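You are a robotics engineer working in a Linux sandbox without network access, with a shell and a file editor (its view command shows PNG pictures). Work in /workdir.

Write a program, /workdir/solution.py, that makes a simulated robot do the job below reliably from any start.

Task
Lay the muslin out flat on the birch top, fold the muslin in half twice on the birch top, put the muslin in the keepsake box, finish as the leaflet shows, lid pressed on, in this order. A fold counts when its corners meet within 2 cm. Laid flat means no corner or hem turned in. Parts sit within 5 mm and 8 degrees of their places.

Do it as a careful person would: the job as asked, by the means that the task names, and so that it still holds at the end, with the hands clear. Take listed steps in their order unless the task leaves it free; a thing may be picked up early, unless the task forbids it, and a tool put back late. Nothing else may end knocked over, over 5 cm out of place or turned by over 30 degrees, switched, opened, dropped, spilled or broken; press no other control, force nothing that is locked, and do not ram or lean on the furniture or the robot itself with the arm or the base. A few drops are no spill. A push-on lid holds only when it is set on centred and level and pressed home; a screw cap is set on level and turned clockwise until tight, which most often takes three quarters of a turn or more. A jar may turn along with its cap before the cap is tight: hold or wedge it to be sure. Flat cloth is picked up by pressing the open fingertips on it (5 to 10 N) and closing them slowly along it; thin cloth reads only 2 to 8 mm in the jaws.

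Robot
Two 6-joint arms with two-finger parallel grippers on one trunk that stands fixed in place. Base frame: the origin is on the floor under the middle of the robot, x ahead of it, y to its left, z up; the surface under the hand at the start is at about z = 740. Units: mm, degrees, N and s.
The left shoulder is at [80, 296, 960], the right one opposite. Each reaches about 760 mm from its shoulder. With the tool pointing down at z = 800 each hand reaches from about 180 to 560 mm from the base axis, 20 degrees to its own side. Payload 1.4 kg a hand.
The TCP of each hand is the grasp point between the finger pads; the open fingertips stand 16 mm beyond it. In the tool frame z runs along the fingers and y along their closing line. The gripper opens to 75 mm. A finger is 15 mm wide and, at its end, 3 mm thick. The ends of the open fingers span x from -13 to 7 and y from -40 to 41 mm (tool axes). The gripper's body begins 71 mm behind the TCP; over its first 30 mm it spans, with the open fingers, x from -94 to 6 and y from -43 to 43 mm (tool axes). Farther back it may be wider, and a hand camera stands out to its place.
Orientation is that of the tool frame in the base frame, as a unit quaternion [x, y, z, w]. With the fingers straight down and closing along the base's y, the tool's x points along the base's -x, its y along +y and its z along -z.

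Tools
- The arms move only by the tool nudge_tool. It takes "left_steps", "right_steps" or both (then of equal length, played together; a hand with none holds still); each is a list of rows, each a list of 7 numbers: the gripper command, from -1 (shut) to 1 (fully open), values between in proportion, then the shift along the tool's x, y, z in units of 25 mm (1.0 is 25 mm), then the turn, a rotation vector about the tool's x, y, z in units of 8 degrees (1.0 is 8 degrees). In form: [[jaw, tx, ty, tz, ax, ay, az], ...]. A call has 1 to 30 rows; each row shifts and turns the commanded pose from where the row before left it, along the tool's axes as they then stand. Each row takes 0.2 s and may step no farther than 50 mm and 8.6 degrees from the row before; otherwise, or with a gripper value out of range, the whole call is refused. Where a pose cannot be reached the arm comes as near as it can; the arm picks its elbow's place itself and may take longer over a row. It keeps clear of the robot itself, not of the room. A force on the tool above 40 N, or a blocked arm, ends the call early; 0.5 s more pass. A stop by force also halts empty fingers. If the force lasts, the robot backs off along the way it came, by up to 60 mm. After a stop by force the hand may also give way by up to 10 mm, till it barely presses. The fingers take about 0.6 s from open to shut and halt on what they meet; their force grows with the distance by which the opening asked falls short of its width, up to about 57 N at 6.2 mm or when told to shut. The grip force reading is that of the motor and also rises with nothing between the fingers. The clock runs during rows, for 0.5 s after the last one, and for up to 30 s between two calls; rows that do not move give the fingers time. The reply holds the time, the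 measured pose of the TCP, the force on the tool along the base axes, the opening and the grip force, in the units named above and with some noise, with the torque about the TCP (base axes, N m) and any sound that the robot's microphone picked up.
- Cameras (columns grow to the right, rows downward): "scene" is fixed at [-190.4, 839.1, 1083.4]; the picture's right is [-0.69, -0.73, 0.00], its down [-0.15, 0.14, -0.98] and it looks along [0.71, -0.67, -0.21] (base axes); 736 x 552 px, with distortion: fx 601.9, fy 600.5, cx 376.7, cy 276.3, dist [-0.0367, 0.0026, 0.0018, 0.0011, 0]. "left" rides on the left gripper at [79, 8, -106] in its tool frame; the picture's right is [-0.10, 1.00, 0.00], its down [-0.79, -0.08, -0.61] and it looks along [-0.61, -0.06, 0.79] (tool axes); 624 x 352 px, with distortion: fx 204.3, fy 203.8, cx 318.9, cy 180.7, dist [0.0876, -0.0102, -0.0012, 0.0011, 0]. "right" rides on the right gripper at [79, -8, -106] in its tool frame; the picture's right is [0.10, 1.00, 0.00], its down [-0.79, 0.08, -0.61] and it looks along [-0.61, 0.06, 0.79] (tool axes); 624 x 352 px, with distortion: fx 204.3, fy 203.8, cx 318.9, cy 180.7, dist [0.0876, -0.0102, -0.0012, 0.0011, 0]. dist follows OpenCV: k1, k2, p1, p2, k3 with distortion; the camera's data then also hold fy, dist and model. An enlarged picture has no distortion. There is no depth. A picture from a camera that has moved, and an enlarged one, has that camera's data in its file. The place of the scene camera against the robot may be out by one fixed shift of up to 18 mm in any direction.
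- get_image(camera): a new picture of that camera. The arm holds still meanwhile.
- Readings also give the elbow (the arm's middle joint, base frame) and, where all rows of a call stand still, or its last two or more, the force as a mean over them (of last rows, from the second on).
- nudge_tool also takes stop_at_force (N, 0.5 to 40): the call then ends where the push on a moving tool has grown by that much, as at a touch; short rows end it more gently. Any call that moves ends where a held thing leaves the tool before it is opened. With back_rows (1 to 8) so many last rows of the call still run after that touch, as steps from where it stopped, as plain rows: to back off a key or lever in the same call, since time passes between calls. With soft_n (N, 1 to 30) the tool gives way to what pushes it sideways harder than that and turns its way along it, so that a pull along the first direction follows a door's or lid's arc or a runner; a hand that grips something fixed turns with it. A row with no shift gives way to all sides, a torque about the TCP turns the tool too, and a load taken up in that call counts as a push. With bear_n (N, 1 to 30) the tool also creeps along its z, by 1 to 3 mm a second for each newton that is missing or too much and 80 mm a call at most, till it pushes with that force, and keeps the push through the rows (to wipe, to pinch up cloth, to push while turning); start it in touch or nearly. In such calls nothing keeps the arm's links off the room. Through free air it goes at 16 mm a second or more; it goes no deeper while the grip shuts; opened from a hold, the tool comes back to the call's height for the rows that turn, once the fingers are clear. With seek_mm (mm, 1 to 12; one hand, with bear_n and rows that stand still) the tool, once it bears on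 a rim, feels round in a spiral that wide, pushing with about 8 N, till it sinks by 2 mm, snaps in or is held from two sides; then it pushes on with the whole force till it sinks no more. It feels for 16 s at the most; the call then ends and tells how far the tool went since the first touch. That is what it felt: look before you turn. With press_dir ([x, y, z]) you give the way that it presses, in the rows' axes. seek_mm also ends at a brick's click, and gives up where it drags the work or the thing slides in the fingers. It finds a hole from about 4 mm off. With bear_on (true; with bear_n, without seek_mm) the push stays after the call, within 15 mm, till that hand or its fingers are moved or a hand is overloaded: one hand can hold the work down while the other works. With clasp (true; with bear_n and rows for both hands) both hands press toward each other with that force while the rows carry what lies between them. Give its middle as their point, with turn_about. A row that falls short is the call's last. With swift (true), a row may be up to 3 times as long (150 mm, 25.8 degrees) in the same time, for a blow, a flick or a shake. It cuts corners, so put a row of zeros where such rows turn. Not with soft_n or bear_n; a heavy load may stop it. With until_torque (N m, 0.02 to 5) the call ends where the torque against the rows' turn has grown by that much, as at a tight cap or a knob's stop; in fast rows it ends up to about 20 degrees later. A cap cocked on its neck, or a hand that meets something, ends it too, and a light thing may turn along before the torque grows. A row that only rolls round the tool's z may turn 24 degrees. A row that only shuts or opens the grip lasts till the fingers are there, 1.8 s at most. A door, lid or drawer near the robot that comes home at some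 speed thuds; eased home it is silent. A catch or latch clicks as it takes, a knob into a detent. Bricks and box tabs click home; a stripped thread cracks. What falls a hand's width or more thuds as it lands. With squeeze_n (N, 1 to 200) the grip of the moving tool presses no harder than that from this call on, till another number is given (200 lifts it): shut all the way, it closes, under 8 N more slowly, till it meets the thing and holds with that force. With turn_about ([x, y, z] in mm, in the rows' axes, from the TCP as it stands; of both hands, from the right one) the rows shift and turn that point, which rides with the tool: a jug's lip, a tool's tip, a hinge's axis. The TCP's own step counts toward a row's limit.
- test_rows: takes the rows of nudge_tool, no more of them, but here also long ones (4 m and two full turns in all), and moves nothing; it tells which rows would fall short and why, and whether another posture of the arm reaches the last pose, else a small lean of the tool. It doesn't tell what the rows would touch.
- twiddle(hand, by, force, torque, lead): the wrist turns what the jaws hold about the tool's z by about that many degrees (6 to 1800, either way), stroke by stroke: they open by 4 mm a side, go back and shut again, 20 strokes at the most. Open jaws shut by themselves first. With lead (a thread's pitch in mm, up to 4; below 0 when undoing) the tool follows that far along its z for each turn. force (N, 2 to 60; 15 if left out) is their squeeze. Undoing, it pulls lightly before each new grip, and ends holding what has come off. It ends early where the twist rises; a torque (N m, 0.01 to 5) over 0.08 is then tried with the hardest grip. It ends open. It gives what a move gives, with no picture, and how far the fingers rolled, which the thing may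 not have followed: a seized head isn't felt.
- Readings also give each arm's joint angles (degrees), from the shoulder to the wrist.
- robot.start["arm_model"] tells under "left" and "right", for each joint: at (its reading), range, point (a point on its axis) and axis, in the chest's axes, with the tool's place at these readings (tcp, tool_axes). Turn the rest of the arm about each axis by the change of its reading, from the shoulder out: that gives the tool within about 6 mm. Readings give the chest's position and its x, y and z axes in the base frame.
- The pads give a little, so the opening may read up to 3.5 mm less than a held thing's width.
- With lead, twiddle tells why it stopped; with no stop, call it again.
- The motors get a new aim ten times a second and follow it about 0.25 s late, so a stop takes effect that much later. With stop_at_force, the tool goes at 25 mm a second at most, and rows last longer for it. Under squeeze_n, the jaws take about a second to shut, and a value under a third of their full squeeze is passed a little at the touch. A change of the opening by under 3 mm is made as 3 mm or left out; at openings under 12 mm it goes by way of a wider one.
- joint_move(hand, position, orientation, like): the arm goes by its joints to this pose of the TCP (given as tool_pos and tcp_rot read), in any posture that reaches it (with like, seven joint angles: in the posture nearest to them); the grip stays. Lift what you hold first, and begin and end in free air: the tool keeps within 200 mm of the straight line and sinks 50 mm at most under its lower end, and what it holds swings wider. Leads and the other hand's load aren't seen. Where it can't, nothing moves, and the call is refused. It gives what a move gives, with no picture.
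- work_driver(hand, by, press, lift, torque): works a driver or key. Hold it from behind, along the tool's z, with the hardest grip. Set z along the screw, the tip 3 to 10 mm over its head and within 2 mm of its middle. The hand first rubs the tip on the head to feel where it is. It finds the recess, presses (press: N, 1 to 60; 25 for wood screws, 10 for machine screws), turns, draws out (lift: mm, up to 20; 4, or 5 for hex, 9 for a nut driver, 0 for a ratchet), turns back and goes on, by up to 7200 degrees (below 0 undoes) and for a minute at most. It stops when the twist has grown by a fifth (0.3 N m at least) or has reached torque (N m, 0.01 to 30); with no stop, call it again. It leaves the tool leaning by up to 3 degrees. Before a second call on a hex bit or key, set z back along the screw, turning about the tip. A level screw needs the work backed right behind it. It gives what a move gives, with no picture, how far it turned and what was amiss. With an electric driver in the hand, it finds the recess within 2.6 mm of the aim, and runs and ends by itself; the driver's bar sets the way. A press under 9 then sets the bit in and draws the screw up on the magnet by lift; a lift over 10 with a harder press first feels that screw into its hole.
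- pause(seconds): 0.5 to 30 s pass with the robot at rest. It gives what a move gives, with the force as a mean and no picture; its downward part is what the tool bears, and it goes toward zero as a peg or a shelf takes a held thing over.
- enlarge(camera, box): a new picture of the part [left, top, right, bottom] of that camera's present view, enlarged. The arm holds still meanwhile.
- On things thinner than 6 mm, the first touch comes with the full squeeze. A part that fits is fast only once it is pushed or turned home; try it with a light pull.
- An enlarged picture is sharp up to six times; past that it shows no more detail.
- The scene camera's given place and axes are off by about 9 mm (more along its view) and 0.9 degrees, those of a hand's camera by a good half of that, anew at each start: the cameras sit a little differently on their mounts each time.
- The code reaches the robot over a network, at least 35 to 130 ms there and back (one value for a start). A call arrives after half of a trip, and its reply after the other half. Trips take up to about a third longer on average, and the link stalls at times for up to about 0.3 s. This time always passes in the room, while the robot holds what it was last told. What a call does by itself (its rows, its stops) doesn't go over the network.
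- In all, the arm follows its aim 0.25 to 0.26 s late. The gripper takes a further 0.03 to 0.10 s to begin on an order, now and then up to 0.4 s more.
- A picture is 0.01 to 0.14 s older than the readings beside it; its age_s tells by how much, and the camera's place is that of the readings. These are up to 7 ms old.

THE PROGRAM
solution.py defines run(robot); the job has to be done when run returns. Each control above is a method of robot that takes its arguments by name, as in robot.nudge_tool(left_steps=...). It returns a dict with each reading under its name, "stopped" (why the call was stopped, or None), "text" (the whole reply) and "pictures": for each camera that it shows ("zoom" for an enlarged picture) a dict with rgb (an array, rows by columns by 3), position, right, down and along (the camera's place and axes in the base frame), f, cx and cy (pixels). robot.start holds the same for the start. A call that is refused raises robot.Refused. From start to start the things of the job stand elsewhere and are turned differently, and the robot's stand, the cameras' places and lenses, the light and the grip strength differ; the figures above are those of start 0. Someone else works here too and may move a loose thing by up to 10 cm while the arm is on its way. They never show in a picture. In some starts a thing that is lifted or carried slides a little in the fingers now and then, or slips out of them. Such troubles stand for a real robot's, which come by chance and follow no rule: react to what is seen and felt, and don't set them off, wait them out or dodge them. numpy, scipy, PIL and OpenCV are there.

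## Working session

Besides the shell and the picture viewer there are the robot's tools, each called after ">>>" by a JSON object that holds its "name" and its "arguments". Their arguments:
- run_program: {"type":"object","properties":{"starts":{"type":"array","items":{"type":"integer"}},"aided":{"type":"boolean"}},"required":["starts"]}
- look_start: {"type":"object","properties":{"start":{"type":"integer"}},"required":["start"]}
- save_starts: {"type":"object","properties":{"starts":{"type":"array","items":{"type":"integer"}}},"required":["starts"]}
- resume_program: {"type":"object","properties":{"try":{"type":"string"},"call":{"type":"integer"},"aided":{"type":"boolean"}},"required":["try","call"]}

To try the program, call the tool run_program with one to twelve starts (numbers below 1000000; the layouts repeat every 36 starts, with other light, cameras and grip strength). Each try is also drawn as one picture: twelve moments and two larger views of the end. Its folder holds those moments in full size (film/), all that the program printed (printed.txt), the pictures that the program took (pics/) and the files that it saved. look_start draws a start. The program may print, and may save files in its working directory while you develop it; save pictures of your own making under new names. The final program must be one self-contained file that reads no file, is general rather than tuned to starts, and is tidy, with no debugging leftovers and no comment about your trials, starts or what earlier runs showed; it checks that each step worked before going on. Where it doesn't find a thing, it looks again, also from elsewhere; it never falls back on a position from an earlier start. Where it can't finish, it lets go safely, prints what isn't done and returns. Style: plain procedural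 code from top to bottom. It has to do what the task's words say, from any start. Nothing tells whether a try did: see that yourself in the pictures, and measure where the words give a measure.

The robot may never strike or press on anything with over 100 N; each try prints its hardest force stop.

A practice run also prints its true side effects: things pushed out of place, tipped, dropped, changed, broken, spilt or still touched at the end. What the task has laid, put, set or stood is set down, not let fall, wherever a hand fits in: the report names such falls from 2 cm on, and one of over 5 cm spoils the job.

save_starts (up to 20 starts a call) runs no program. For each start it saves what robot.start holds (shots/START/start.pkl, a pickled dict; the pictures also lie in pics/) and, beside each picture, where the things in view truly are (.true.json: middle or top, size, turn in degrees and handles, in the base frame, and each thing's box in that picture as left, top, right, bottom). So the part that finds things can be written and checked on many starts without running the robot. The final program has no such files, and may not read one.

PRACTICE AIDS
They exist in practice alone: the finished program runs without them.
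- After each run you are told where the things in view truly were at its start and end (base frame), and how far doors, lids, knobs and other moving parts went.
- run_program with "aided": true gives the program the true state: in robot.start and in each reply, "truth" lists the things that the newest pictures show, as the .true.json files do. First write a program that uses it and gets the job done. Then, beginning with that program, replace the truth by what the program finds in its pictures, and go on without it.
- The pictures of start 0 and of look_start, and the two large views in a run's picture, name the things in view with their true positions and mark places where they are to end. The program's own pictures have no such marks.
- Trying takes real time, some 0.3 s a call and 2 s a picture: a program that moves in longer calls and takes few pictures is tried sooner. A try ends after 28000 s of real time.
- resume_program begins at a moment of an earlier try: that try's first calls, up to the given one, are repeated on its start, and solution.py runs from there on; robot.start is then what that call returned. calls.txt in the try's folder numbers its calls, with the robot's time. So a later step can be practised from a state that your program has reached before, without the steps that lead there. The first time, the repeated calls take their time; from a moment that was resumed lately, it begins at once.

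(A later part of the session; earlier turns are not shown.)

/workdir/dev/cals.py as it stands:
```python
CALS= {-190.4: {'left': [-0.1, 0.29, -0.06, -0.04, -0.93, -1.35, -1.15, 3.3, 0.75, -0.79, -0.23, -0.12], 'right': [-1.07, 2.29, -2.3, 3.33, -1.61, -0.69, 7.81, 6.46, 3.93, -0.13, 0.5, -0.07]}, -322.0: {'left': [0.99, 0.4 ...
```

View /workdir/dev/a.png

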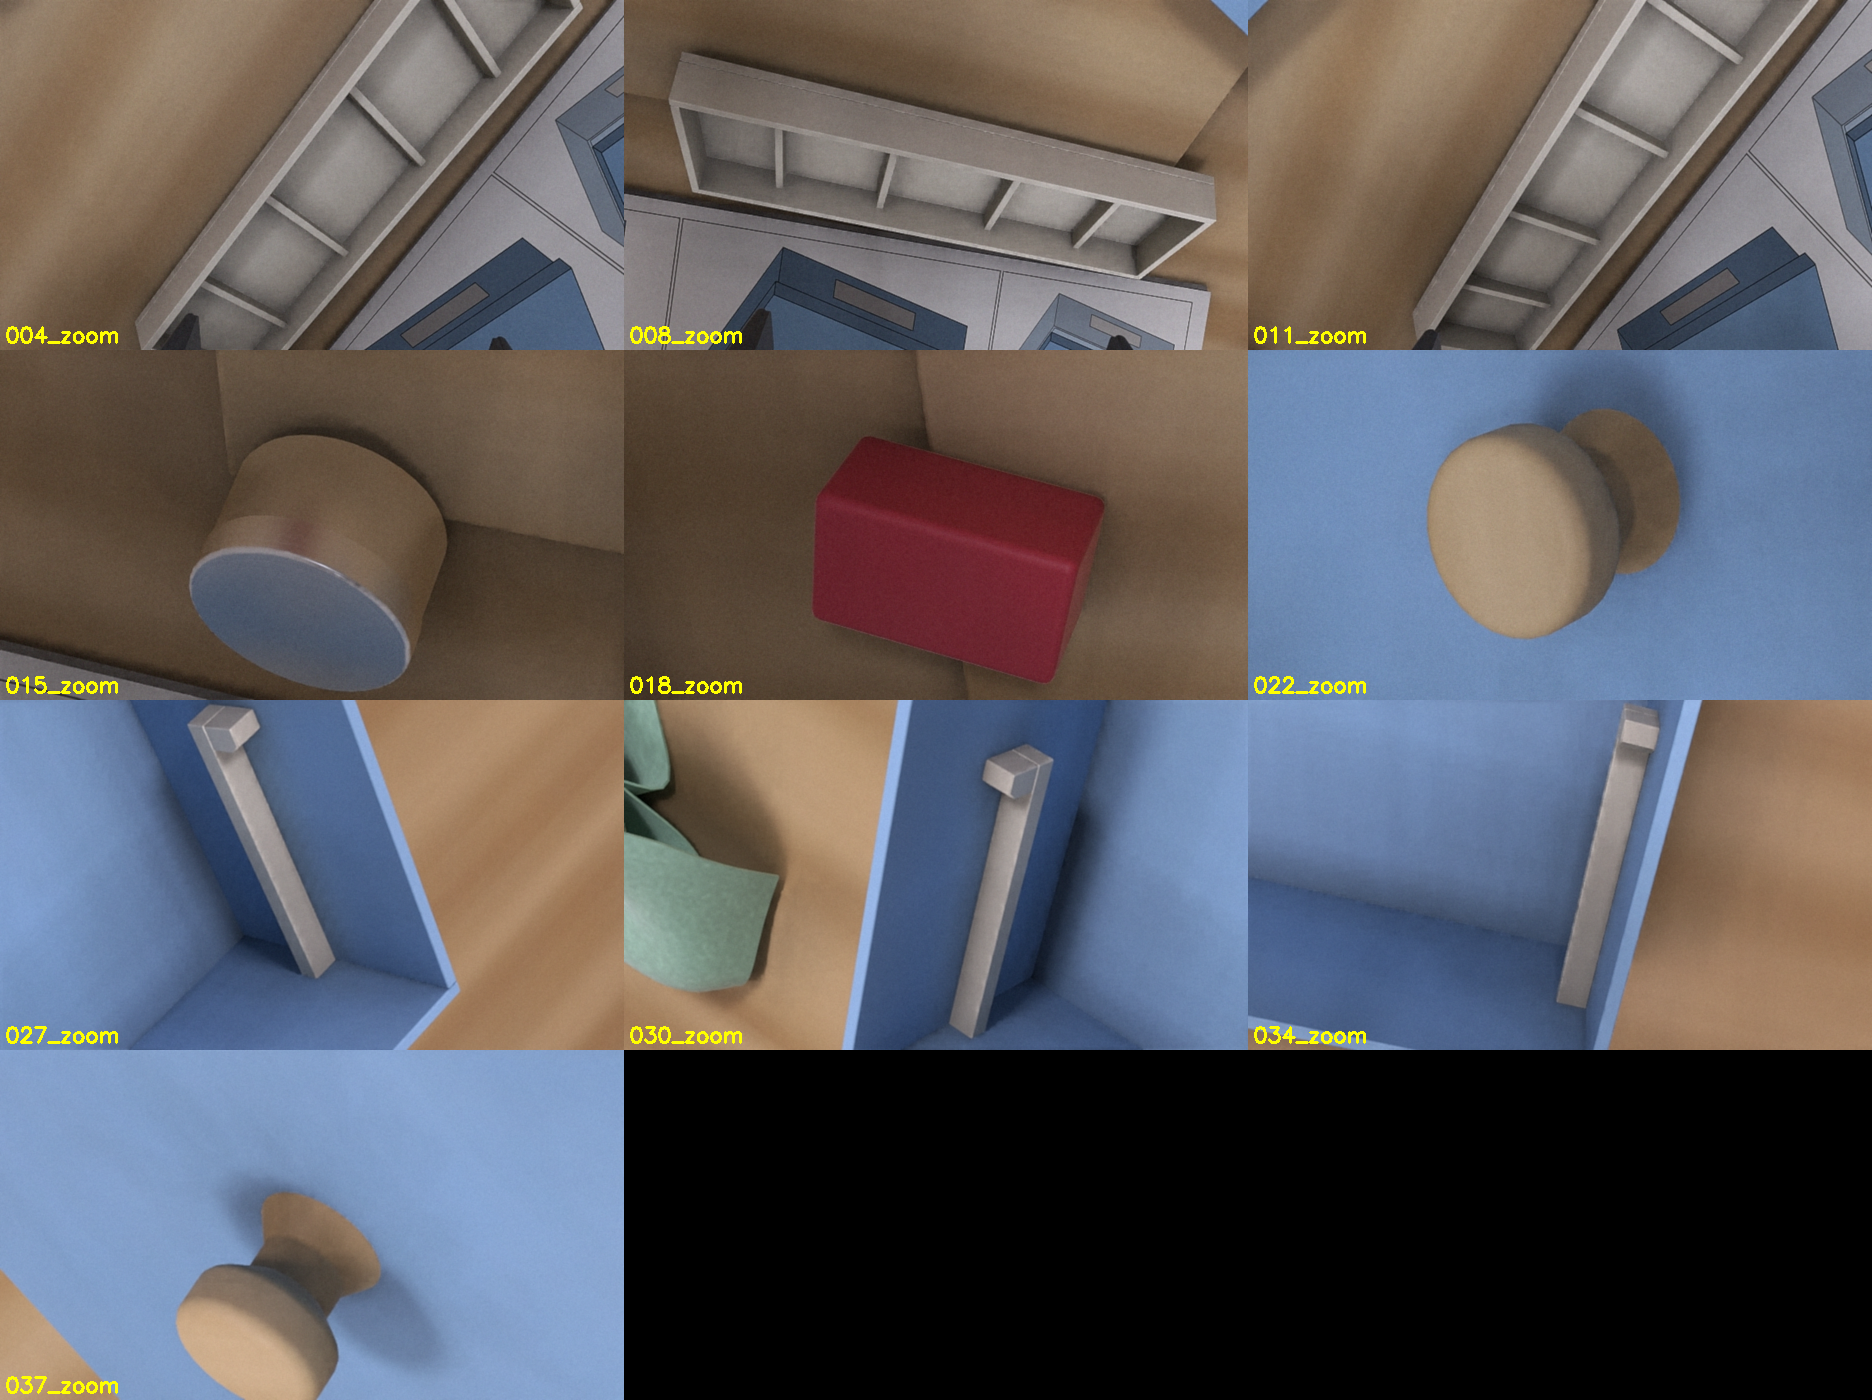

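```bash
cd /workdir; ls; ls dev; ls runs
```

```text
__pycache__
dev
pics
runs
shots
solution.py
start0
a.png
b.png
b.sh
ba.py
ba0.pkl
ba2.py
ba22.pkl
ba26.pkl
ba29.pkl
cals.py
e1.py
e2.py
e3.py
e4.py
fit0.pkl
fit0.py
fit22.pkl
fit26.pkl
fit29.pkl
kin.py
lib0.py
lib1.py
m_left.png
m_right.png
m_scene.png
mkcal.py
mont.py
tab.py
v.py
002_start1
004_start17
004_start19
004_start31
004_start8
005_start0
006_start0
006_start22
006_start26
006_start29
007_start0
007_start29
008_start0
008_start22
008_start29
009_start0
009_start22
009_start26
009_start29
```

```bash
cd /workdir/dev; cat lib0.py; cat lib1.py; cat b.sh; cat v.py
```

```text
import numpy as np, cv2, json, pickle, time
from scipy.spatial.transform import Rotation as Rot
np.set_printoptions(precision=1, suppress=True, linewidth=200)
LOG=[]
DOWN=np.diag([-1.,1,-1])
def rz(a):
    c,s=np.cos(np.radians(a)),np.sin(np.radians(a)); return np.array([[c,-s,0],[s,c,0],[0,0,1.]])
def ry(a):
    c,s=np.cos(np.radians(a)),np.sin(np.radians(a)); return np.array([[c,0,s],[0,1.,0],[-s,0,c]])
def rx(a):
    c,s=np.cos(np.radians(a)),np.sin(np.radians(a)); return np.array([[1.,0,0],[0,c,-s],[0,s,c]])
SG={'left':-1,'right':1}
LIM=np.array([[-148,173],[-88,118],[16,175],[-88,88],[2,178],[-118,118.]])
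def fk(h,q):
    s=SG[h]
    R=rz(s*q[0]); p=np.array([60,-300.*s,960])+R@[20,0,0]
    R=R@ry(q[1]); p=p+R@[0,0,264.2]
    R=R@ry(q[2]); p=p+R@[-59.8,0,245]
    R=R@ry(q[3]); p=p+R@[0,0,73.8]
    R=R@rx(s*(q[4]-90))@rz(s*q[5]); p=p+R@[44.1,0,166.6]
    return p,R
def ik(h,p,R,margin=2):
    s=SG[h]
    W=p-R@[44.1,0,166.6]-[60,-300.*s,960]
    az=np.degrees(np.arctan2(W[1],W[0])); M=rz(-az)@R
    side=np.degrees(np.arcsin(-M[1,2])); pitch=np.degrees(np.arctan2(M[0,2],M[2,2]))%360
    N=rx(-side)@ry(-pitch)@M
    r=np.hypot(W[0],W[1])-20-73.8*np.sin(np.radians(pitch)); z=W[2]-73.8*np.cos(np.radians(pitch))
    c=(r*r+z*z-264.2**2-252.2**2)/(2*264.2*252.2)
    if abs(c)>1: return None
    e=np.arccos(c); q2=np.degrees(np.arctan2(r,z)-np.arctan2(252.2*np.sin(e),264.2+252.2*np.cos(e)))
    q4=np.degrees(e)+13.72
    q=np.array([s*az,q2,q4,pitch-q2-q4,90+s*side,s*np.degrees(np.arctan2(N[1,0],N[0,0]))])
    return q if np.all(q>LIM[:,0]+margin) and np.all(q<LIM[:,1]-margin) else None
def azim(h,p): return np.degrees(np.arctan2(p[1]+300*SG[h],p[0]-60))
def ori(yaw=0,tilt=0,side=0): return rz(yaw)@ry(-tilt)@rx(side)@DOWN
def lean(h,p,yaw,tilt): a=azim(h,p); return rz(a)@ry(-tilt)@rz(yaw-a)@DOWN
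def feas(h,p,yaw,tilt=0,margin=3):
    for t in np.arange(tilt,70,2.):
        R=lean(h,p,yaw,t)
        if ik(h,np.array(p,float),R,margin) is not None: return R
def pose(r,h): return np.array(r[h+'_tool_pos'],float),Rot.from_quat(r[h+'_tcp_rot']).as_matrix()
S={}
def init(robot):
    S['robot']=robot; S['r']=robot.start
    S['cmd']={h:pose(robot.start,h) for h in SG}; S['jaw']={h:(1. if robot.start[h+'_gripper_width']>70 else -1. if robot.start[h+'_grip_force']>10 else robot.start[h+'_gripper_width']/37.5-1) for h in SG}
def call(name,**k):
    t=time.time()
    r=getattr(S['robot'],name)(**k)
    e={a:b for a,b in r.items() if a!='pictures'}
    e['pictures']={c:{a:b for a,b in p.items() if a!='rgb'} for c,p in r.get('pictures',{}).items()}
    if 'left_tool_pos' in r: S['r']=r
    else: e['reading']={a:b for a,b in S['r'].items() if a not in('pictures','text')}
    if r.get('pictures'): e['img']={c:cv2.imencode('.png',p['rgb'][:,:,::-1])[1] for c,p in r['pictures'].items()}
    if 'truth' in r: S['truth']={t['name']:t for t in r['truth']}
    LOG.append((name,k,e,time.time()-t))
    return r
def line(h,a,b,step=40,turn=8,n=None):
    (p0,R0),(p1,R1)=a,b
    rv=Rot.from_matrix(R0.T@R1).as_rotvec(degrees=True)
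    n=n or max(1,int(np.ceil(max(np.linalg.norm(p1-p0)/step,np.linalg.norm(rv)/turn))))
    return [(p0+(p1-p0)*i/n,R0@Rot.from_rotvec(rv*i/n,degrees=True).as_matrix()) for i in range(1,n+1)]
def jpath(h,a,b,step=40,turn=8):
    q0,q1=ik(h,*a,-5),ik(h,*b,0)
    for n in range(1,90):
        P=[a]+[fk(h,q0+(q1-q0)*i/n) for i in range(1,n)]+[b]
        if all(np.linalg.norm(u[0]-v[0])<=step and Rot.from_matrix(u[1].T@v[1]).magnitude()<=np.radians(turn) for u,v in zip(P,P[1:])): return P[1:]
def play(paths,jaws=None,rest=0,**k):
    paths={h:list(P)+[P[-1]]*rest for h,P in paths.items()}
    n=max(len(P) for P in paths.values())
    for h in paths: paths[h]+=[paths[h][-1]]*(n-len(paths[h]))
    for i in range(0,n,30):
        a={}
        for h,P in paths.items():
            rows=[];p0,R0=S['cmd'][h]
            for j,(p,R) in list(enumerate(P))[i:i+30]:
                if jaws and h in jaws: S['jaw'][h]=float(jaws[h] if np.isscalar(jaws[h]) else jaws[h][min(j,len(jaws[h])-1)])
                rows.append([float(v) for v in [S['jaw'][h],*(R0.T@(p-p0)/25),*(Rot.from_matrix(R0.T@R).as_rotvec(degrees=True)/8)]]); p0,R0=p,R
            a[h+'_steps']=rows; S['cmd'][h]=(p0,R0)
        r=call('nudge_tool',**a,**k)
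        odd=[l for l in r['text'].split('\n') if not l.startswith(('left_','right_','chest','time_s','truth')) and 'joints allow' not in l]
        if odd: print('  !!',r['time_s'],odd)
        if r['stopped'] or 'out of reach' in r['text'] or 'bear_n' in k:
            for h in paths: S['cmd'][h]=pose(r,h)
            if r['stopped'] or 'out of reach' in r['text']: break
    return r
def plan(h,p,R,step=40,turn=8):
    b=(np.array(p,float),R); P=line(h,S['cmd'][h],b,step,turn)
    if any(ik(h,*x,.5) is None for x in P): P=jpath(h,S['cmd'][h],b,step,turn)
    return P
def go(h,p,R=None,jaw=None,step=40,turn=8,rest=1,**k):
    R=S['cmd'][h][1] if R is None else R
    return play({h:plan(h,p,R,step,turn)},None if jaw is None else {h:jaw},rest,**k)
def run(robot):
    init(robot)
    if 'truth' in robot.start: S['truth']={t['name']:t for t in robot.start['truth']}
    try: main(robot)
    finally: pickle.dump(LOG,open('log.pkl','wb'))
def cal(h): return np.array(CALS[round(float(S['robot'].start['pictures']['scene']['position'][0]),1)][h]) if 'cal' not in S else np.array(S['cal'][h])
def toread(h,p,R):
    q=ik(h,np.array(p,float),R,-8); return fk(h,q-cal(h)[:6])
def true(h,pr=None):
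    q=ik(h,*(pr or pose(S['r'],h)),-8); return fk(h,q+cal(h)[:6])
def tgo(h,p,R=None,**k):
    return go(h,*toread(h,p,true(h,S['cmd'][h])[1] if R is None else R),**k)
def both(T,step=40,turn=8,rest=1,jaws=None,**k):
    T={h:toread(h,*T[h]) for h in T}
    n=max(len(line(h,S['cmd'][h],T[h],step,turn)) for h in T)
    return play({h:line(h,S['cmd'][h],T[h],n=n) for h in T},jaws,rest,**k)
def settle(h,p,R,n=2,**k):
    t=toread(h,p,R)
    for i in range(n):
        P,Q=pose(S['r'],h); e=t[0]-P
        if np.linalg.norm(e)<1.5: break
        go(h,S['cmd'][h][0]+.7*e,S['cmd'][h][1],**k)
def jaw(w): return w/37.5-1
def hold(h,j,n=3,**k): return play({h:[S['cmd'][h]]*n},{h:j},**k)
OUT=open('out.txt','w')
def say(*a): print(*a,file=OUT,flush=True)
def cloth(tag=''):
    m=S['truth'].get('muslin',{}); say(tag,S['r']['time_s'],[list(map(int,c)) for c in m.get('own_corners',[])],m.get('lies_open'),{k:v for k,v in m.items() if k not in('name','corners','own_corners','lies_open','box')})
    return np.array(m.get('own_corners'))
def state(h,tag=''):
    r=S['r']; say(' ',tag,h,true(h)[0],'cmd',true(h,S['cmd'][h])[0],'F',r.get(h+'_mean force',r[h+'_wrist_force']),'w',r[h+'_gripper_width'],r[h+'_grip_force'],r['time_s'])
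def snap(*cams):
    for c in cams: call('get_image',camera=c)
def pinch(h,xy,yaw,w=30,tilt=0,f=6,z0=740):
    p=np.r_[xy[:2],z0+16.]; R=feas(h,p,yaw,tilt)
    up=p+[0,0,70]; tgo(h,up,feas(h,up,yaw,tilt),jaw=jaw(w),rest=2)
    tgo(h,p+[0,0,12],R,step=20,rest=2); settle(h,p+[0,0,12],R); state(h,'above'); snap(h)
    hold(h,jaw(w),6,bear_n=f); state(h,'bear')
    play({h:[S['cmd'][h]]*8},{h:np.linspace(jaw(w),-1,7)},bear_n=f); state(h,'shut'); snap(h)
def fit_yaw(h,p,yaw,tilt=0,sym=180):
    a=azim(h,p); return (yaw-a+sym/2)%sym-sym/2+a
def pinch(h,xy,yaw,w=45,tilt=0,deep=14,z0=740,n=9,pic=True):
    p=np.r_[xy[:2],z0+16.]; R=feas(h,p,yaw,tilt,5)
    up=p+[0,0,80]; tgo(h,up,feas(h,up,yaw,tilt),jaw=jaw(w),rest=0)
    tgo(h,p+[0,0,14],R,step=25,rest=2); settle(h,p+[0,0,14],R,1); state(h,'above')
    c=S['cmd'][h]; z=true(h,c)[0][2]
    go(h,c[0]+[0,0,p[2]-deep-z],step=10,rest=1); state(h,'down')
    if pic: snap(h)
    play({h:[S['cmd'][h]]*(n+1)},{h:np.linspace(jaw(w),-1,n+1)[1:]}); state(h,'shut')
    if pic: snap(h)
    ok=S['r'][h+'_gripper_width']>.5
    return ok
def shift(h,d,**k): return go(h,S['cmd'][h][0]+d,**k)
def park(h,**k):
    p=(300,-330*SG[h],960); tgo(h,p,feas(h,p,0),**k)
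def camview(h,C,target):
    best=None; C=np.array(C,float); d=(target-C)/np.linalg.norm(target-C)
    m=np.array([79,-8*SG[h],-106.]); v=np.array([-.35,.035*SG[h],.93]); v/=np.linalg.norm(v)
    B=Rot.align_vectors([d],[v])[0].as_matrix()
    for a in range(0,360,10):
        R=Rot.from_rotvec(d*a,degrees=True).as_matrix()@B; p=C-R@m; q=ik(h,p,R,6)
        if q is not None:
            c=abs(q[5])+abs(q[4]-90)
            if best is None or c<best[0]: best=c,p,R
    return best[1:]
def overview(ctr):
    ctr=np.array(ctr,float)
    T={h:camview(h,ctr+[-90,-170*SG[h],330],ctr) for h in SG}
    play({h:plan(h,*T[h]) for h in SG},{h:1 for h in SG},3); snap('left','right')
cd /workdir; cat dev/lib0.py dev/cals.py dev/lib1.py dev/$1.py > solution.py; sed -i "s/if odd: print/if odd: say/" solution.py; python3 -m py_compile solution.py; date
import sys,glob; sys.path.insert(0,'/workdir/dev')
from mont import *
# usage: v.py rundir pattern cols width [from:to[:step]]
fs=sorted(glob.glob(sys.argv[1]+'/'+sys.argv[2]),key=lambda f:int(''.join(c for c in f.split('/')[-1].split('_')[0] if c.isdigit()) or 0))
if len(sys.argv)>5: fs=fs[slice(*[int(x) if x else None for x in sys.argv[5].split(':')])]
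ims=[]
for f in fs:
    im=cv2.imread(f); cv2.putText(im,f.split('/')[-1][:-4],(5,im.shape[0]-8),0,.7,(0,255,255),2); ims.append(im)
cv2.imwrite('/workdir/dev/a.png',mont(ims,int(sys.argv[3]),int(sys.argv[4]))); print(len(ims))
```

```bash
cd /workdir/dev; cat fit0.py; cat e4.py; cat mont.py; cat cals.py | cut -c1-600; cat ../runs/009_start22/out.txt; ls ../runs/009_start22 ../runs/009_start22/pics
```

```text
import sys; sys.path.insert(0,'/workdir/dev')
from ba import *
from ba2 import grav
from scipy.ndimage import map_coordinates
np.set_printoptions(precision=2)
def rod(v): return cv2.Rodrigues(np.radians(np.array(v,float)))[0]
def pix(p,X):
    x=X[...,:2]/np.maximum(X[...,2:],1e-3)
    if 'dist' in p:
        k1,k2,p1,p2,k3=p['dist']; u,v=x[...,0],x[...,1]; r=np.minimum(u*u+v*v,6); g=1+k1*r+k2*r*r
        x=np.stack([u*g+2*p1*u*v+p2*(r+2*u*u),v*g+p1*(r+2*v*v)+2*p2*u*v],-1)
    return x*[p['f'],p.get('fy',p['f'])]+[p['cx'],p['cy']]
def cuboid(sx,sy,z0,z1,step=6):
    lo=np.array([-sx/2,-sy/2,z0]);hi=np.array([sx/2,sy/2,z1]);o=[]
    for a in range(3):
        b,c=[k for k in range(3) if k!=a]
        for i in(0,1):
            for j in(0,1):
                for t in np.arange(lo[a]+step/2,hi[a]-1,step):
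                    P=np.zeros(3);P[a]=t;P[b]=(lo,hi)[i][b];P[c]=(lo,hi)[j][c]
                    o.append([P,np.eye(3)[a],np.eye(3)[b]*(2*i-1),np.eye(3)[c]*(2*j-1)])
    return np.array(o)
def blue(im):
    f=im.astype(np.float32); return (f[...,0]-f[...,2])
def measure(v,R,C,M,Ro,to,rng):
    P=M[:,0]@Ro.T+to; d=C-P; n1=M[:,2]@Ro.T;n2=M[:,3]@Ro.T
    a=(d*n1).sum(1);b=(d*n2).sum(1); ok=(a*b<0)
    X=(P-C)@R; ok&=(X[:,2]>20)&(np.hypot(X[:,0],X[:,1])<2*X[:,2])
    uv=pix(v['p'],X); ok&=(uv>4).all(1)&(uv<np.array(v['im'].shape[1::-1])-5).all(1)
    X=X[ok];uv=uv[ok]
    t=pix(v['p'],X+M[ok,1]@Ro.T@R)-uv; n=t[:,::-1]*[1,-1]/np.linalg.norm(t,axis=1)[:,None]
    n*=np.sign((n*(pix(v['p'],X+(n1+n2)[ok]@R)-uv)).sum(1))[:,None]
    s=np.arange(-rng-3,rng+3.1,.5); G=uv[:,None]+s[None,:,None]*n[:,None]
    B=map_coordinates(v['b'],[G[...,1],G[...,0]],order=1,mode='nearest')
    D=B[:,4:-8]-B[:,8:-4]; good=(B[:,:-12]>5)&(B[:,12:]<-12); k=np.argmax(D*good*(1-.3*abs(s[6:-6])/rng),1); i=np.arange(len(k))
    k=np.clip(k,2,D.shape[1]-3); g=good[i,k]&(D[i,k]>15)
    w=np.array([np.maximum(D[i,k+j]-.5*D[i,k],0) for j in range(-2,3)]); off=s[6:-6][k]+.5*(np.arange(-2,3)@w)/(w.sum(0)+1e-9)
    return M[ok,0][g],(uv+n*off[:,None])[g],n[g]
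def solve(V,M,T,sv=.1,comp=.3,lidtop=16,extra=1e-3,show=None):
    n=len(V);H=['left','right']
    for v in V:
        P,Q=pose(v['r'],v['h']); v['m']=(Q.T@(v['C']-P),Q.T@v['R']); v['g']=grav(v['h'],v['q']); v['q']=ik(v['h'],P,Q,-9); v['b']=blue(v['im'])
    NA=24
    sig=np.r_[np.tile(np.r_[[2]*6,[6]*3,[1]*3,[comp]*6,[extra]*6],2),[.3,.3,.3,.3],[3,3,3,1,1,1],[sv]*(6*n)]
    o=2*NA
    def cam(x,i):
        v=V[i];a=x[NA*H.index(v['h']):][:NA]
        p,Q=fk(v['h'],v['q']+a[:6]+a[12:18]*v['g']+x[o+10+6*i:o+16+6*i]); p=p+Q@a[18:21]
        return Q@v['m'][1]@rod(a[9:12]),p+Q@(v['m'][0]+a[6:9])
    def objs(x):
        b=T['keepsake box'];l=T['keepsake lid']
        return [(rz(b['yaw']+x[o+3]),np.r_[b['centre'][:2],740]+x[o:o+3]),(rod(x[o+7:o+10])@rz(l['yaw']),np.r_[l['centre'][:2],746]+x[o+4:o+7])]
    Ms=[cuboid(208,208,0,70),cuboid(216,216,0,lidtop)]
    x=np.zeros(len(sig))
    def res(x,i,obs):
        R,C=cam(x,i); return np.concatenate([((pix(V[i]['p'],(P@Ro.T+to-C)@R)-uv)*nn).sum(1) for (P,uv,nn),(Ro,to) in zip(obs,objs(x))])
    def epi(x,i,j,m):
        (Ra,Ca),(Rb,Cb)=cam(x,i),cam(x,j); A=np.c_[V[i]['n'][m[:,0]],np.ones(len(m))];B=np.c_[V[j]['n'][m[:,1]],np.ones(len(m))]
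        t=Cb-Ca;la=np.cross(t,B@Rb.T)@Ra;lb=np.cross(t,A@Ra.T)@Rb
        return 204*(la*A).sum(1)/np.sqrt((la[:,:2]**2).sum(1)+(lb[:,:2]**2).sum(1))
    ids=lambda i:list(range(NA*H.index(V[i]['h']),NA*H.index(V[i]['h'])+NA))+list(range(o+10+6*i,o+16+6*i))
    for it,rng in enumerate([35,25,15,8,5,3,3,3]):
        A=np.diag(1/sig**2);g=x/sig**2;E=[];F=[]
        terms=[]
        for i,v in enumerate(V):
            obs=[measure(v,*cam(x,i),Mo,*ob,rng) for Mo,ob in zip(Ms,objs(x))]; v['obs']=obs
            terms.append((lambda x,i=i,obs=obs:res(x,i,obs),ids(i)+list(range(o,o+10)),E))
        if it>4: terms+=[(lambda x,a=a:epi(x,*a),sorted(set(ids(a[0])+ids(a[1]))),F) for a in M]
        for f,id,L in terms:
            e=f(x); L.append(e); J=[]
            for k in id:
                y=x.copy();y[k]+=1e-3;J.append((f(y)-e)/1e-3)
            J=np.array(J);sc=rng/5;w=1/(1+(e/sc)**2)/sc**2*.3
            A[np.ix_(id,id)]+=(J*w)@J.T;g[id]+=J@(w*e)
        x=x-np.linalg.solve(A,g)
    print('med edge',np.median(abs(np.concatenate(E))).round(3),'epi',np.median(abs(np.concatenate(F))).round(3),'view',x[o+10:].reshape(-1,6).std(0),'obj',x[o:o+10])
    for k,h in enumerate(H):
        a=x[NA*k:NA*k+NA];print(h,a[:6],a[6:12],a[12:18],a[18:21])
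        d=np.array([fk(h,v['q']+a[:6]+a[12:18]*v['g'])[0]-fk(h,v['q'])[0] for v in V if v['h']==h]);print('   tcp err',d.mean(0),d.std(0))
    for i,v in enumerate(V): v['cam']=cam(x,i); v['dq']=x[o+10+6*i:o+16+6*i]
    return x
def truth(s):
    T={}
    for c in ['scene','left','right']:
        for t in json.load(open(f'shots/{s}/pics/000_{c}.true.json'))['things']: T.setdefault(t['name'],t)
    return T
if __name__=='__main__':
    for s in map(int,sys.argv[1:]):
        V,M=pickle.load(open(f'dev/ba{s}.pkl','rb'))
        print('start',s); x=solve(V,M,truth(s),.15,.1); pickle.dump((V,x),open(f'dev/fit{s}.pkl','wb'))
def zoom(h,P,size):
    p=call('get_image',camera=h)['pictures'][h]; a=cal(h)
    t,Q=true(h); t0,Q0=pose(S['r'],h); C=t+Q@(Q0.T@(p['position']-t0)+a[6:9]); R=Q@Q0.T@np.array([p['right'],p['down'],p['along']]).T
    X=R.T@(np.array(P)-C); u=X[:2]/X[2]*204*(1+.0876*(X[:2]@X[:2])/X[2]**2)+[319,181]; w=size/X[2]*204/2
    call('enlarge',camera=h,box=[int(max(0,u[0]-w)),int(max(0,u[1]-w*.56)),int(min(624,u[0]+w)),int(min(352,u[1]+w*.56))])
def geo():
    T=dict(S['truth']); park('left'); c=lambda n:np.array(T[n]['centre'])
    t=c('little tray'); b=c('keepsake box'); l=c('keepsake lid')
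    for h,P,d,sz in [('right',t,(-90,0,210),250),('right',t,(-180,-40,190),250),('right',t,(-100,90,220),250),('right',c('tooth tin'),(-150,60,200),110),('right',c('toy brick'),(-100,60,200),110),('right',l+[0,0,10],(-130,30,190),90),('left',b+[65,95,10],(-150,-150,200),130),('left',b+[65,-95,10],(-150,130,200),130),('left',b+[65,95,10],(-90,-25,230),130),('left',l,(-60,260,140),110)]:
        if h=='left' and 'pk' not in S: park('right'); S['pk']=1
        try: p,R=camview(h,P+d,P)
        except TypeError: say('no',P,d); continue
        go(h,p,R,rest=4); zoom(h,P,sz); say(P,d,p)
def dyn():
    park('left')
    h='right'; A=np.array([480,-50,860.]); R=feas(h,A,30,15)
    def rep(tag,n=3):
        o=[pose(S['r'],h)[0]-S['cmd'][h][0]]
        for i in range(n): call('pause',seconds=.5); o.append(pose(S['r'],h)[0]-S['cmd'][h][0])
        say(tag,*o,Rot.from_matrix(pose(S['r'],h)[1]@S['cmd'][h][1].T).as_rotvec(degrees=True))
    for d in [(-120,-120,0),(0,-100,60),(-60,60,40)]:
        B=A+d; RB=feas(h,B,20,10)
        go(h,B,RB); go(h,A,R,rest=0); rep('plain')
        go(h,B,RB); P=line(h,S['cmd'][h],(A,R),n=100); play({h:[P[int(round(100*(1-(1-i/7)**2)))-1] for i in range(1,8)]}); rep('ease')
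        go(h,B,RB); go(h,A,R,rest=0); q=ik(h,A,R); 
        play({h:[fk(h,q+a*np.array([.7,1,-1,1,1,1])) for a in (1.2,1.2,-1,-1,.8,.8,-.6,-.6,.4,.4,-.2,-.2,0)]}); rep('dither',1)
        for i in range(4):
            e=A-pose(S['r'],h)[0]; go(h,S['cmd'][h][0]+.8*e,rest=0); say('  fix',pose(S['r'],h)[0]-A)
    r=call('joint_move',hand=h,position=[400,-150,880],orientation=Rot.from_matrix(ori(20,10)).as_quat().tolist()); say(r['text'][:900]); S['cmd'][h]=np.array([400,-150,880.]),ori(20,10); rep('joint')
    for ax in np.eye(3):
        o=[]
        for s in [1]*6+[-1]*6: shift(h,2*s*ax,rest=0); o.append((pose(S['r'],h)[0]-[400,-150,880])@ax)
        say('steps',ax,np.array(o))
def corner(h,k,w=45,tilt=15,yaws=None):
    for t in range(3):
        c=cloth('pre'); m=np.array(S['truth']['muslin']['centre'])
        d=m[:2]-c[k,:2]; d/=np.linalg.norm(d)
        yaw=fit_yaw(h,c[k],np.degrees(np.arctan2(d[1],d[0]))) if yaws is None else yaws
        say('yaw',yaw)
        if pinch(h,c[k,:2]+(14+5*t)*d,yaw,w,n=3,tilt=tilt): return yaw
        hold(h,jaw(40)); shift(h,[0,0,60]); snap(h)
def lay():
    park('right')
    corner('left',3,tilt=0)
    shift('left',[0,0,40]); p=(430,165,850); tgo('left',p,ori(-10,10,-25)); snap('right'); 
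    corner('right',0,yaws=30)
    shift('right',[0,0,40])
    def two(x,z,half,y=70,tilt=15,**k):
        T={h:np.array([x,y-half*SG[h],z]) for h in SG}
        both({h:(T[h],feas(h,T[h],25*SG[h],tilt)) for h in SG},**k); snap('scene'); cloth(f'two {x} {z} {half}'); state('left'); state('right')
    two(420,860,85); two(420,1010,95,rest=2); two(420,1010,103,rest=1); snap('left','right'); two(420,1010,110,rest=1)
    two(560,1000,103); two(480,880,103,step=25); two(400,800,103,step=25); two(340,762,103,step=20)
    play({h:[S['cmd'][h]]*2 for h in SG},{h:jaw(30) for h in SG}); two(330,830,110)
    overview((450,60,740)); cloth('end')
def main(robot):
    k=list(CALS).index(round(float(robot.start['pictures']['scene']['position'][0]),1))
    [dyn,lay,geo,lay][k]()
import pickle,numpy as np,cv2,sys
def mont(ims,cols,w):
    out=[]
    for i in ims:
        h=int(i.shape[0]*w/i.shape[1]); out.append(cv2.resize(i,(w,h),interpolation=cv2.INTER_AREA))
    H=max(o.shape[0] for o in out)
    out=[cv2.copyMakeBorder(o,0,H-o.shape[0],0,0,0) for o in out]
    while len(out)%cols: out.append(out[0]*0)
    return np.vstack([np.hstack(out[i:i+cols]) for i in range(0,len(out),cols)])
if __name__=='__main__':
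    for c in ['scene','left','right']:
        ims=[]
        for s in range(36):
            d=pickle.load(open(f'shots/{s}/start.pkl','rb'))
            im=d['pictures'][c]['rgb'][:,:,::-1].copy()
            cv2.putText(im,str(s),(10,40),0,1.3,(0,255,255),3); ims.append(im)
            if c=='scene': print(s,d['pictures'][c]['position'],d['pictures'][c]['f'],d['pictures'][c]['rgb'].shape,d['pictures']['left']['f'],d['pictures']['left']['rgb'].shape,d['left_tool_pos'],d['right_tool_pos'],d['chest position'])
        cv2.imwrite(f'dev/m_{c}.png',mont(ims,6,330))
CALS= {-190.4: {'left': [-0.1, 0.29, -0.06, -0.04, -0.93, -1.35, -1.15, 3.3, 0.75, -0.79, -0.23, -0.12], 'right': [-1.07, 2.29, -2.3, 3.33, -1.61, -0.69, 7.81, 6.46, 3.93, -0.13, 0.5, -0.07]}, -322.0: {'left': [0.99, 0.49, -0.04, -0.29, 1.0, -1.83, -10.26, 5.31, 7.12, -0.04, -0.07, 0.07], 'right': [-0.81, 1.18, -1.61, 3.65, -0.01, 1.03, -0.73, -0.41, -3.95, -0.49, -0.42, -0.0]}, -201.4: {'left': [-1.29, 1.47, -1.07, 1.69, -0.52, -1.02, -4.44, 0.11, -11.31, 0.06, -0.03, 0.56], 'right': [1.03, -1.14, 1.2, -2.14, 2.75, 4.37, 5.38, 2.4, 10.32, -0.29, -0.62, 0.65]}, 120.2: {'left': [-0.81, 0.73, -0
pre 1.4 [[392, 55, 746], [423, 11, 741], [543, -6, 742], [512, 146, 741]] 0.23 {'centre': [480.0, 44.0, 760.0], 'top_z': 800.0}
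yaw -107.41797079220284
  above left [509.  132.5 772.4] cmd [506.4 133.  765. ] F [-0.3, -0.6, 1.8] w 45.0 0.1 7.3
  down left [508.7 131.8 753.4] cmd [506.2 133.1 742. ] F [-1.5, 0.7, 4.3] w 44.9 0.2 8.7
  shut left [513.3 130.8 753.9] cmd [506.2 133.1 742. ] F [-2.62, 0.6, 3.81] w 5.6 5.9 15.8
pre 20.8 [[396, 60, 741], [444, 4, 741], [527, 196, 742], [411, 161, 806]] 0.28 {'centre': [480.0, 105.0, 783.0], 'top_z': 876.0}
yaw 30
  above right [410.2  67.6 772.4] cmd [406.2  65.8 762.3] F [0.5, 0.7, 1.1] w 45.0 0.0 26.3
  down right [411.   68.7 759.4] cmd [406.1  65.7 741.9] F [-2.6, -2.7, 6.0] w 45.0 0.0 27.7
  shut right [412.5  70.1 758.4] cmd [406.1  65.7 741.9] F [-2.47, -3.39, 4.29] w 2.0 49.6 30.0
two 420 860 85 32.7 [[404, -32, 846], [457, -21, 748], [467, 178, 742], [408, 171, 817]] 0.28 {'centre': [470.0, 64.0, 808.0], 'top_z': 893.0}
   left [419.4 155.2 856.3] cmd [420. 155. 860.] F [0.9, 0.1, -0.4] w 1.4 50.3 32.7
   right [419.8 -12.8 856.4] cmd [420. -15. 860.] F [7.3, 6.7, -1.5] w 2.0 49.9 32.7
two 420 1010 95 34.6 [[405, -43, 1003], [445, 12, 813], [413, 190, 897], [405, 177, 966]] 0.2 {'centre': [458.0, 76.0, 949.0], 'top_z': 1041.0}
   left [ 419.4  162.4 1004.9] cmd [ 420.  165. 1010.] F [-5.26, 0.7, -3.52] w 1.4 49.2 34.6
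   right [ 420.5  -25.2 1013.4] cmd [ 420.  -25. 1010.] F [-2.59, -0.97, -0.31] w 2.0 50.2 34.6
two 420 1010 103 35.7 [[403, -51, 1001], [442, 18, 811], [415, 187, 894], [406, 182, 966]] 0.2 {'centre': [458.0, 79.0, 948.0], 'top_z': 1042.0}
   left [ 421.5  168.2 1005. ] cmd [ 420.  173. 1010.] F [2.7, -2.2, 0.9] w 1.4 49.4 35.7
   right [ 418.1  -33.  1010.9] cmd [ 420.  -33. 1010.] F [-5.9, -2.7, -5.0] w 2.0 49.9 35.7
two 420 1010 110 37.0 [[404, -57, 996], [448, 26, 805], [415, 195, 893], [402, 187, 966]] 0.2 {'centre': [457.0, 85.0, 947.0], 'top_z': 1041.0}
   left [ 419.4  175.4 1004.7] cmd [ 420.  180. 1010.] F [5.3, -3.0, 2.9] w 1.4 49.9 37.0
   right [ 419.4  -39.1 1005.9] cmd [ 420.  -40. 1010.] F [3.6, 3.1, 2.9] w 2.0 50.4 37.0
two 560 1000 103 38.9 [[544, -40, 986], [578, 34, 815], [563, 199, 903], [551, 187, 967]] 0.18 {'centre': [595.0, 89.0, 955.0], 'top_z': 1050.0}
   left [ 557.9  171.7 1007.5] cmd [ 560.  173. 1000.] F [3.9, -1.3, 1.6] w 1.4 49.5 38.9
   right [ 556.1  -27.9 1004.6] cmd [ 560.  -33. 1000.] F [4.0, 3.5, 3.5] w 2.0 49.7 38.9
two 480 880 103 41.2 [[469, -49, 880], [543, 38, 748], [482, 195, 759], [462, 186, 834]] 0.29 {'centre': [532.0, 85.0, 826.0], 'top_z': 910.0}
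   left [477.9 176.1 874.7] cmd [480. 173. 880.] F [9.1, -2.9, -0.1] w 1.4 49.4 41.2
   right [482.8 -30.9 889.5] cmd [480. -33. 880.] F [-2.7, -1.8, 0.3] w 2.0 50.0 41.2
two 400 800 103 43.1 [[385, -55, 784], [536, 36, 745], [485, 190, 747], [388, 188, 752]] 0.52 {'centre': [480.0, 83.0, 763.0], 'top_z': 828.0}
   left [400.4 175.7 792.7] cmd [400. 173. 800.] F [5.1, -1.4, -1.1] w 1.4 49.9 43.1
   right [399.5 -34.5 793.5] cmd [400. -33. 800.] F [1.7, 1.2, -0.7] w 2.0 50.3 43.1
two 340 762 103 44.9 [[329, -57, 750], [511, 31, 743], [458, 195, 746], [334, 169, 743]] 0.61 {'centre': [433.0, 79.0, 751.0], 'top_z': 794.0}
   left [340.5 173.5 758.3] cmd [340. 173. 762.] F [3.3, -0.1, -0.3] w 1.4 50.4 44.9
   right [342.7 -33.9 759.8] cmd [340. -33. 762.] F [5.5, 3.7, -1.4] w 2.0 50.0 44.9
two 330 830 110 47.4 [[327, -63, 753], [511, 31, 744], [458, 195, 746], [330, 169, 748]] 0.64 {'centre': [434.0, 80.0, 749.0], 'top_z': 785.0}
   left [327.4 179.3 823.7] cmd [330. 180. 830.] F [-1.5, 0.4, -3.2] w 30.4 0.0 47.4
   right [330.2 -43.7 825.3] cmd [330. -40. 830.] F [0.7, -0.4, -1.6] w 30.0 0.0 47.4
end 49.7 [[327, -63, 753], [511, 31, 744], [458, 195, 746], [330, 169, 748]] 0.64 {'centre': [434.0, 80.0, 749.0], 'top_z': 785.0}
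../runs/009_start22:
calls.txt
film
film.png
log.pkl
out.txt
pics
printed.txt
solution.py

../runs/009_start22/pics:
000_left.json
000_left.png
000_right.json
000_right.png
000_scene.json
000_scene.png
007_left.json
007_left.png
010_left.json
010_left.png
013_right.json
013_right.png
020_right.json
020_right.png
022_right.json
022_right.png
026_scene.json
026_scene.png
028_scene.json
028_scene.png
030_scene.json
030_scene.png
031_left.json
031_left.png
032_right.json
032_right.png
034_scene.json
034_scene.png
036_scene.json
036_scene.png
038_scene.json
038_scene.png
040_scene.json
040_scene.png
042_scene.json
042_scene.png
045_scene.json
045_scene.png
047_left.json
047_left.png
048_right.json
048_right.png
```

```bash
cd /workdir; python3 dev/v.py runs/009_start22 'pics/*.png' 3 600
```

```text
21
```

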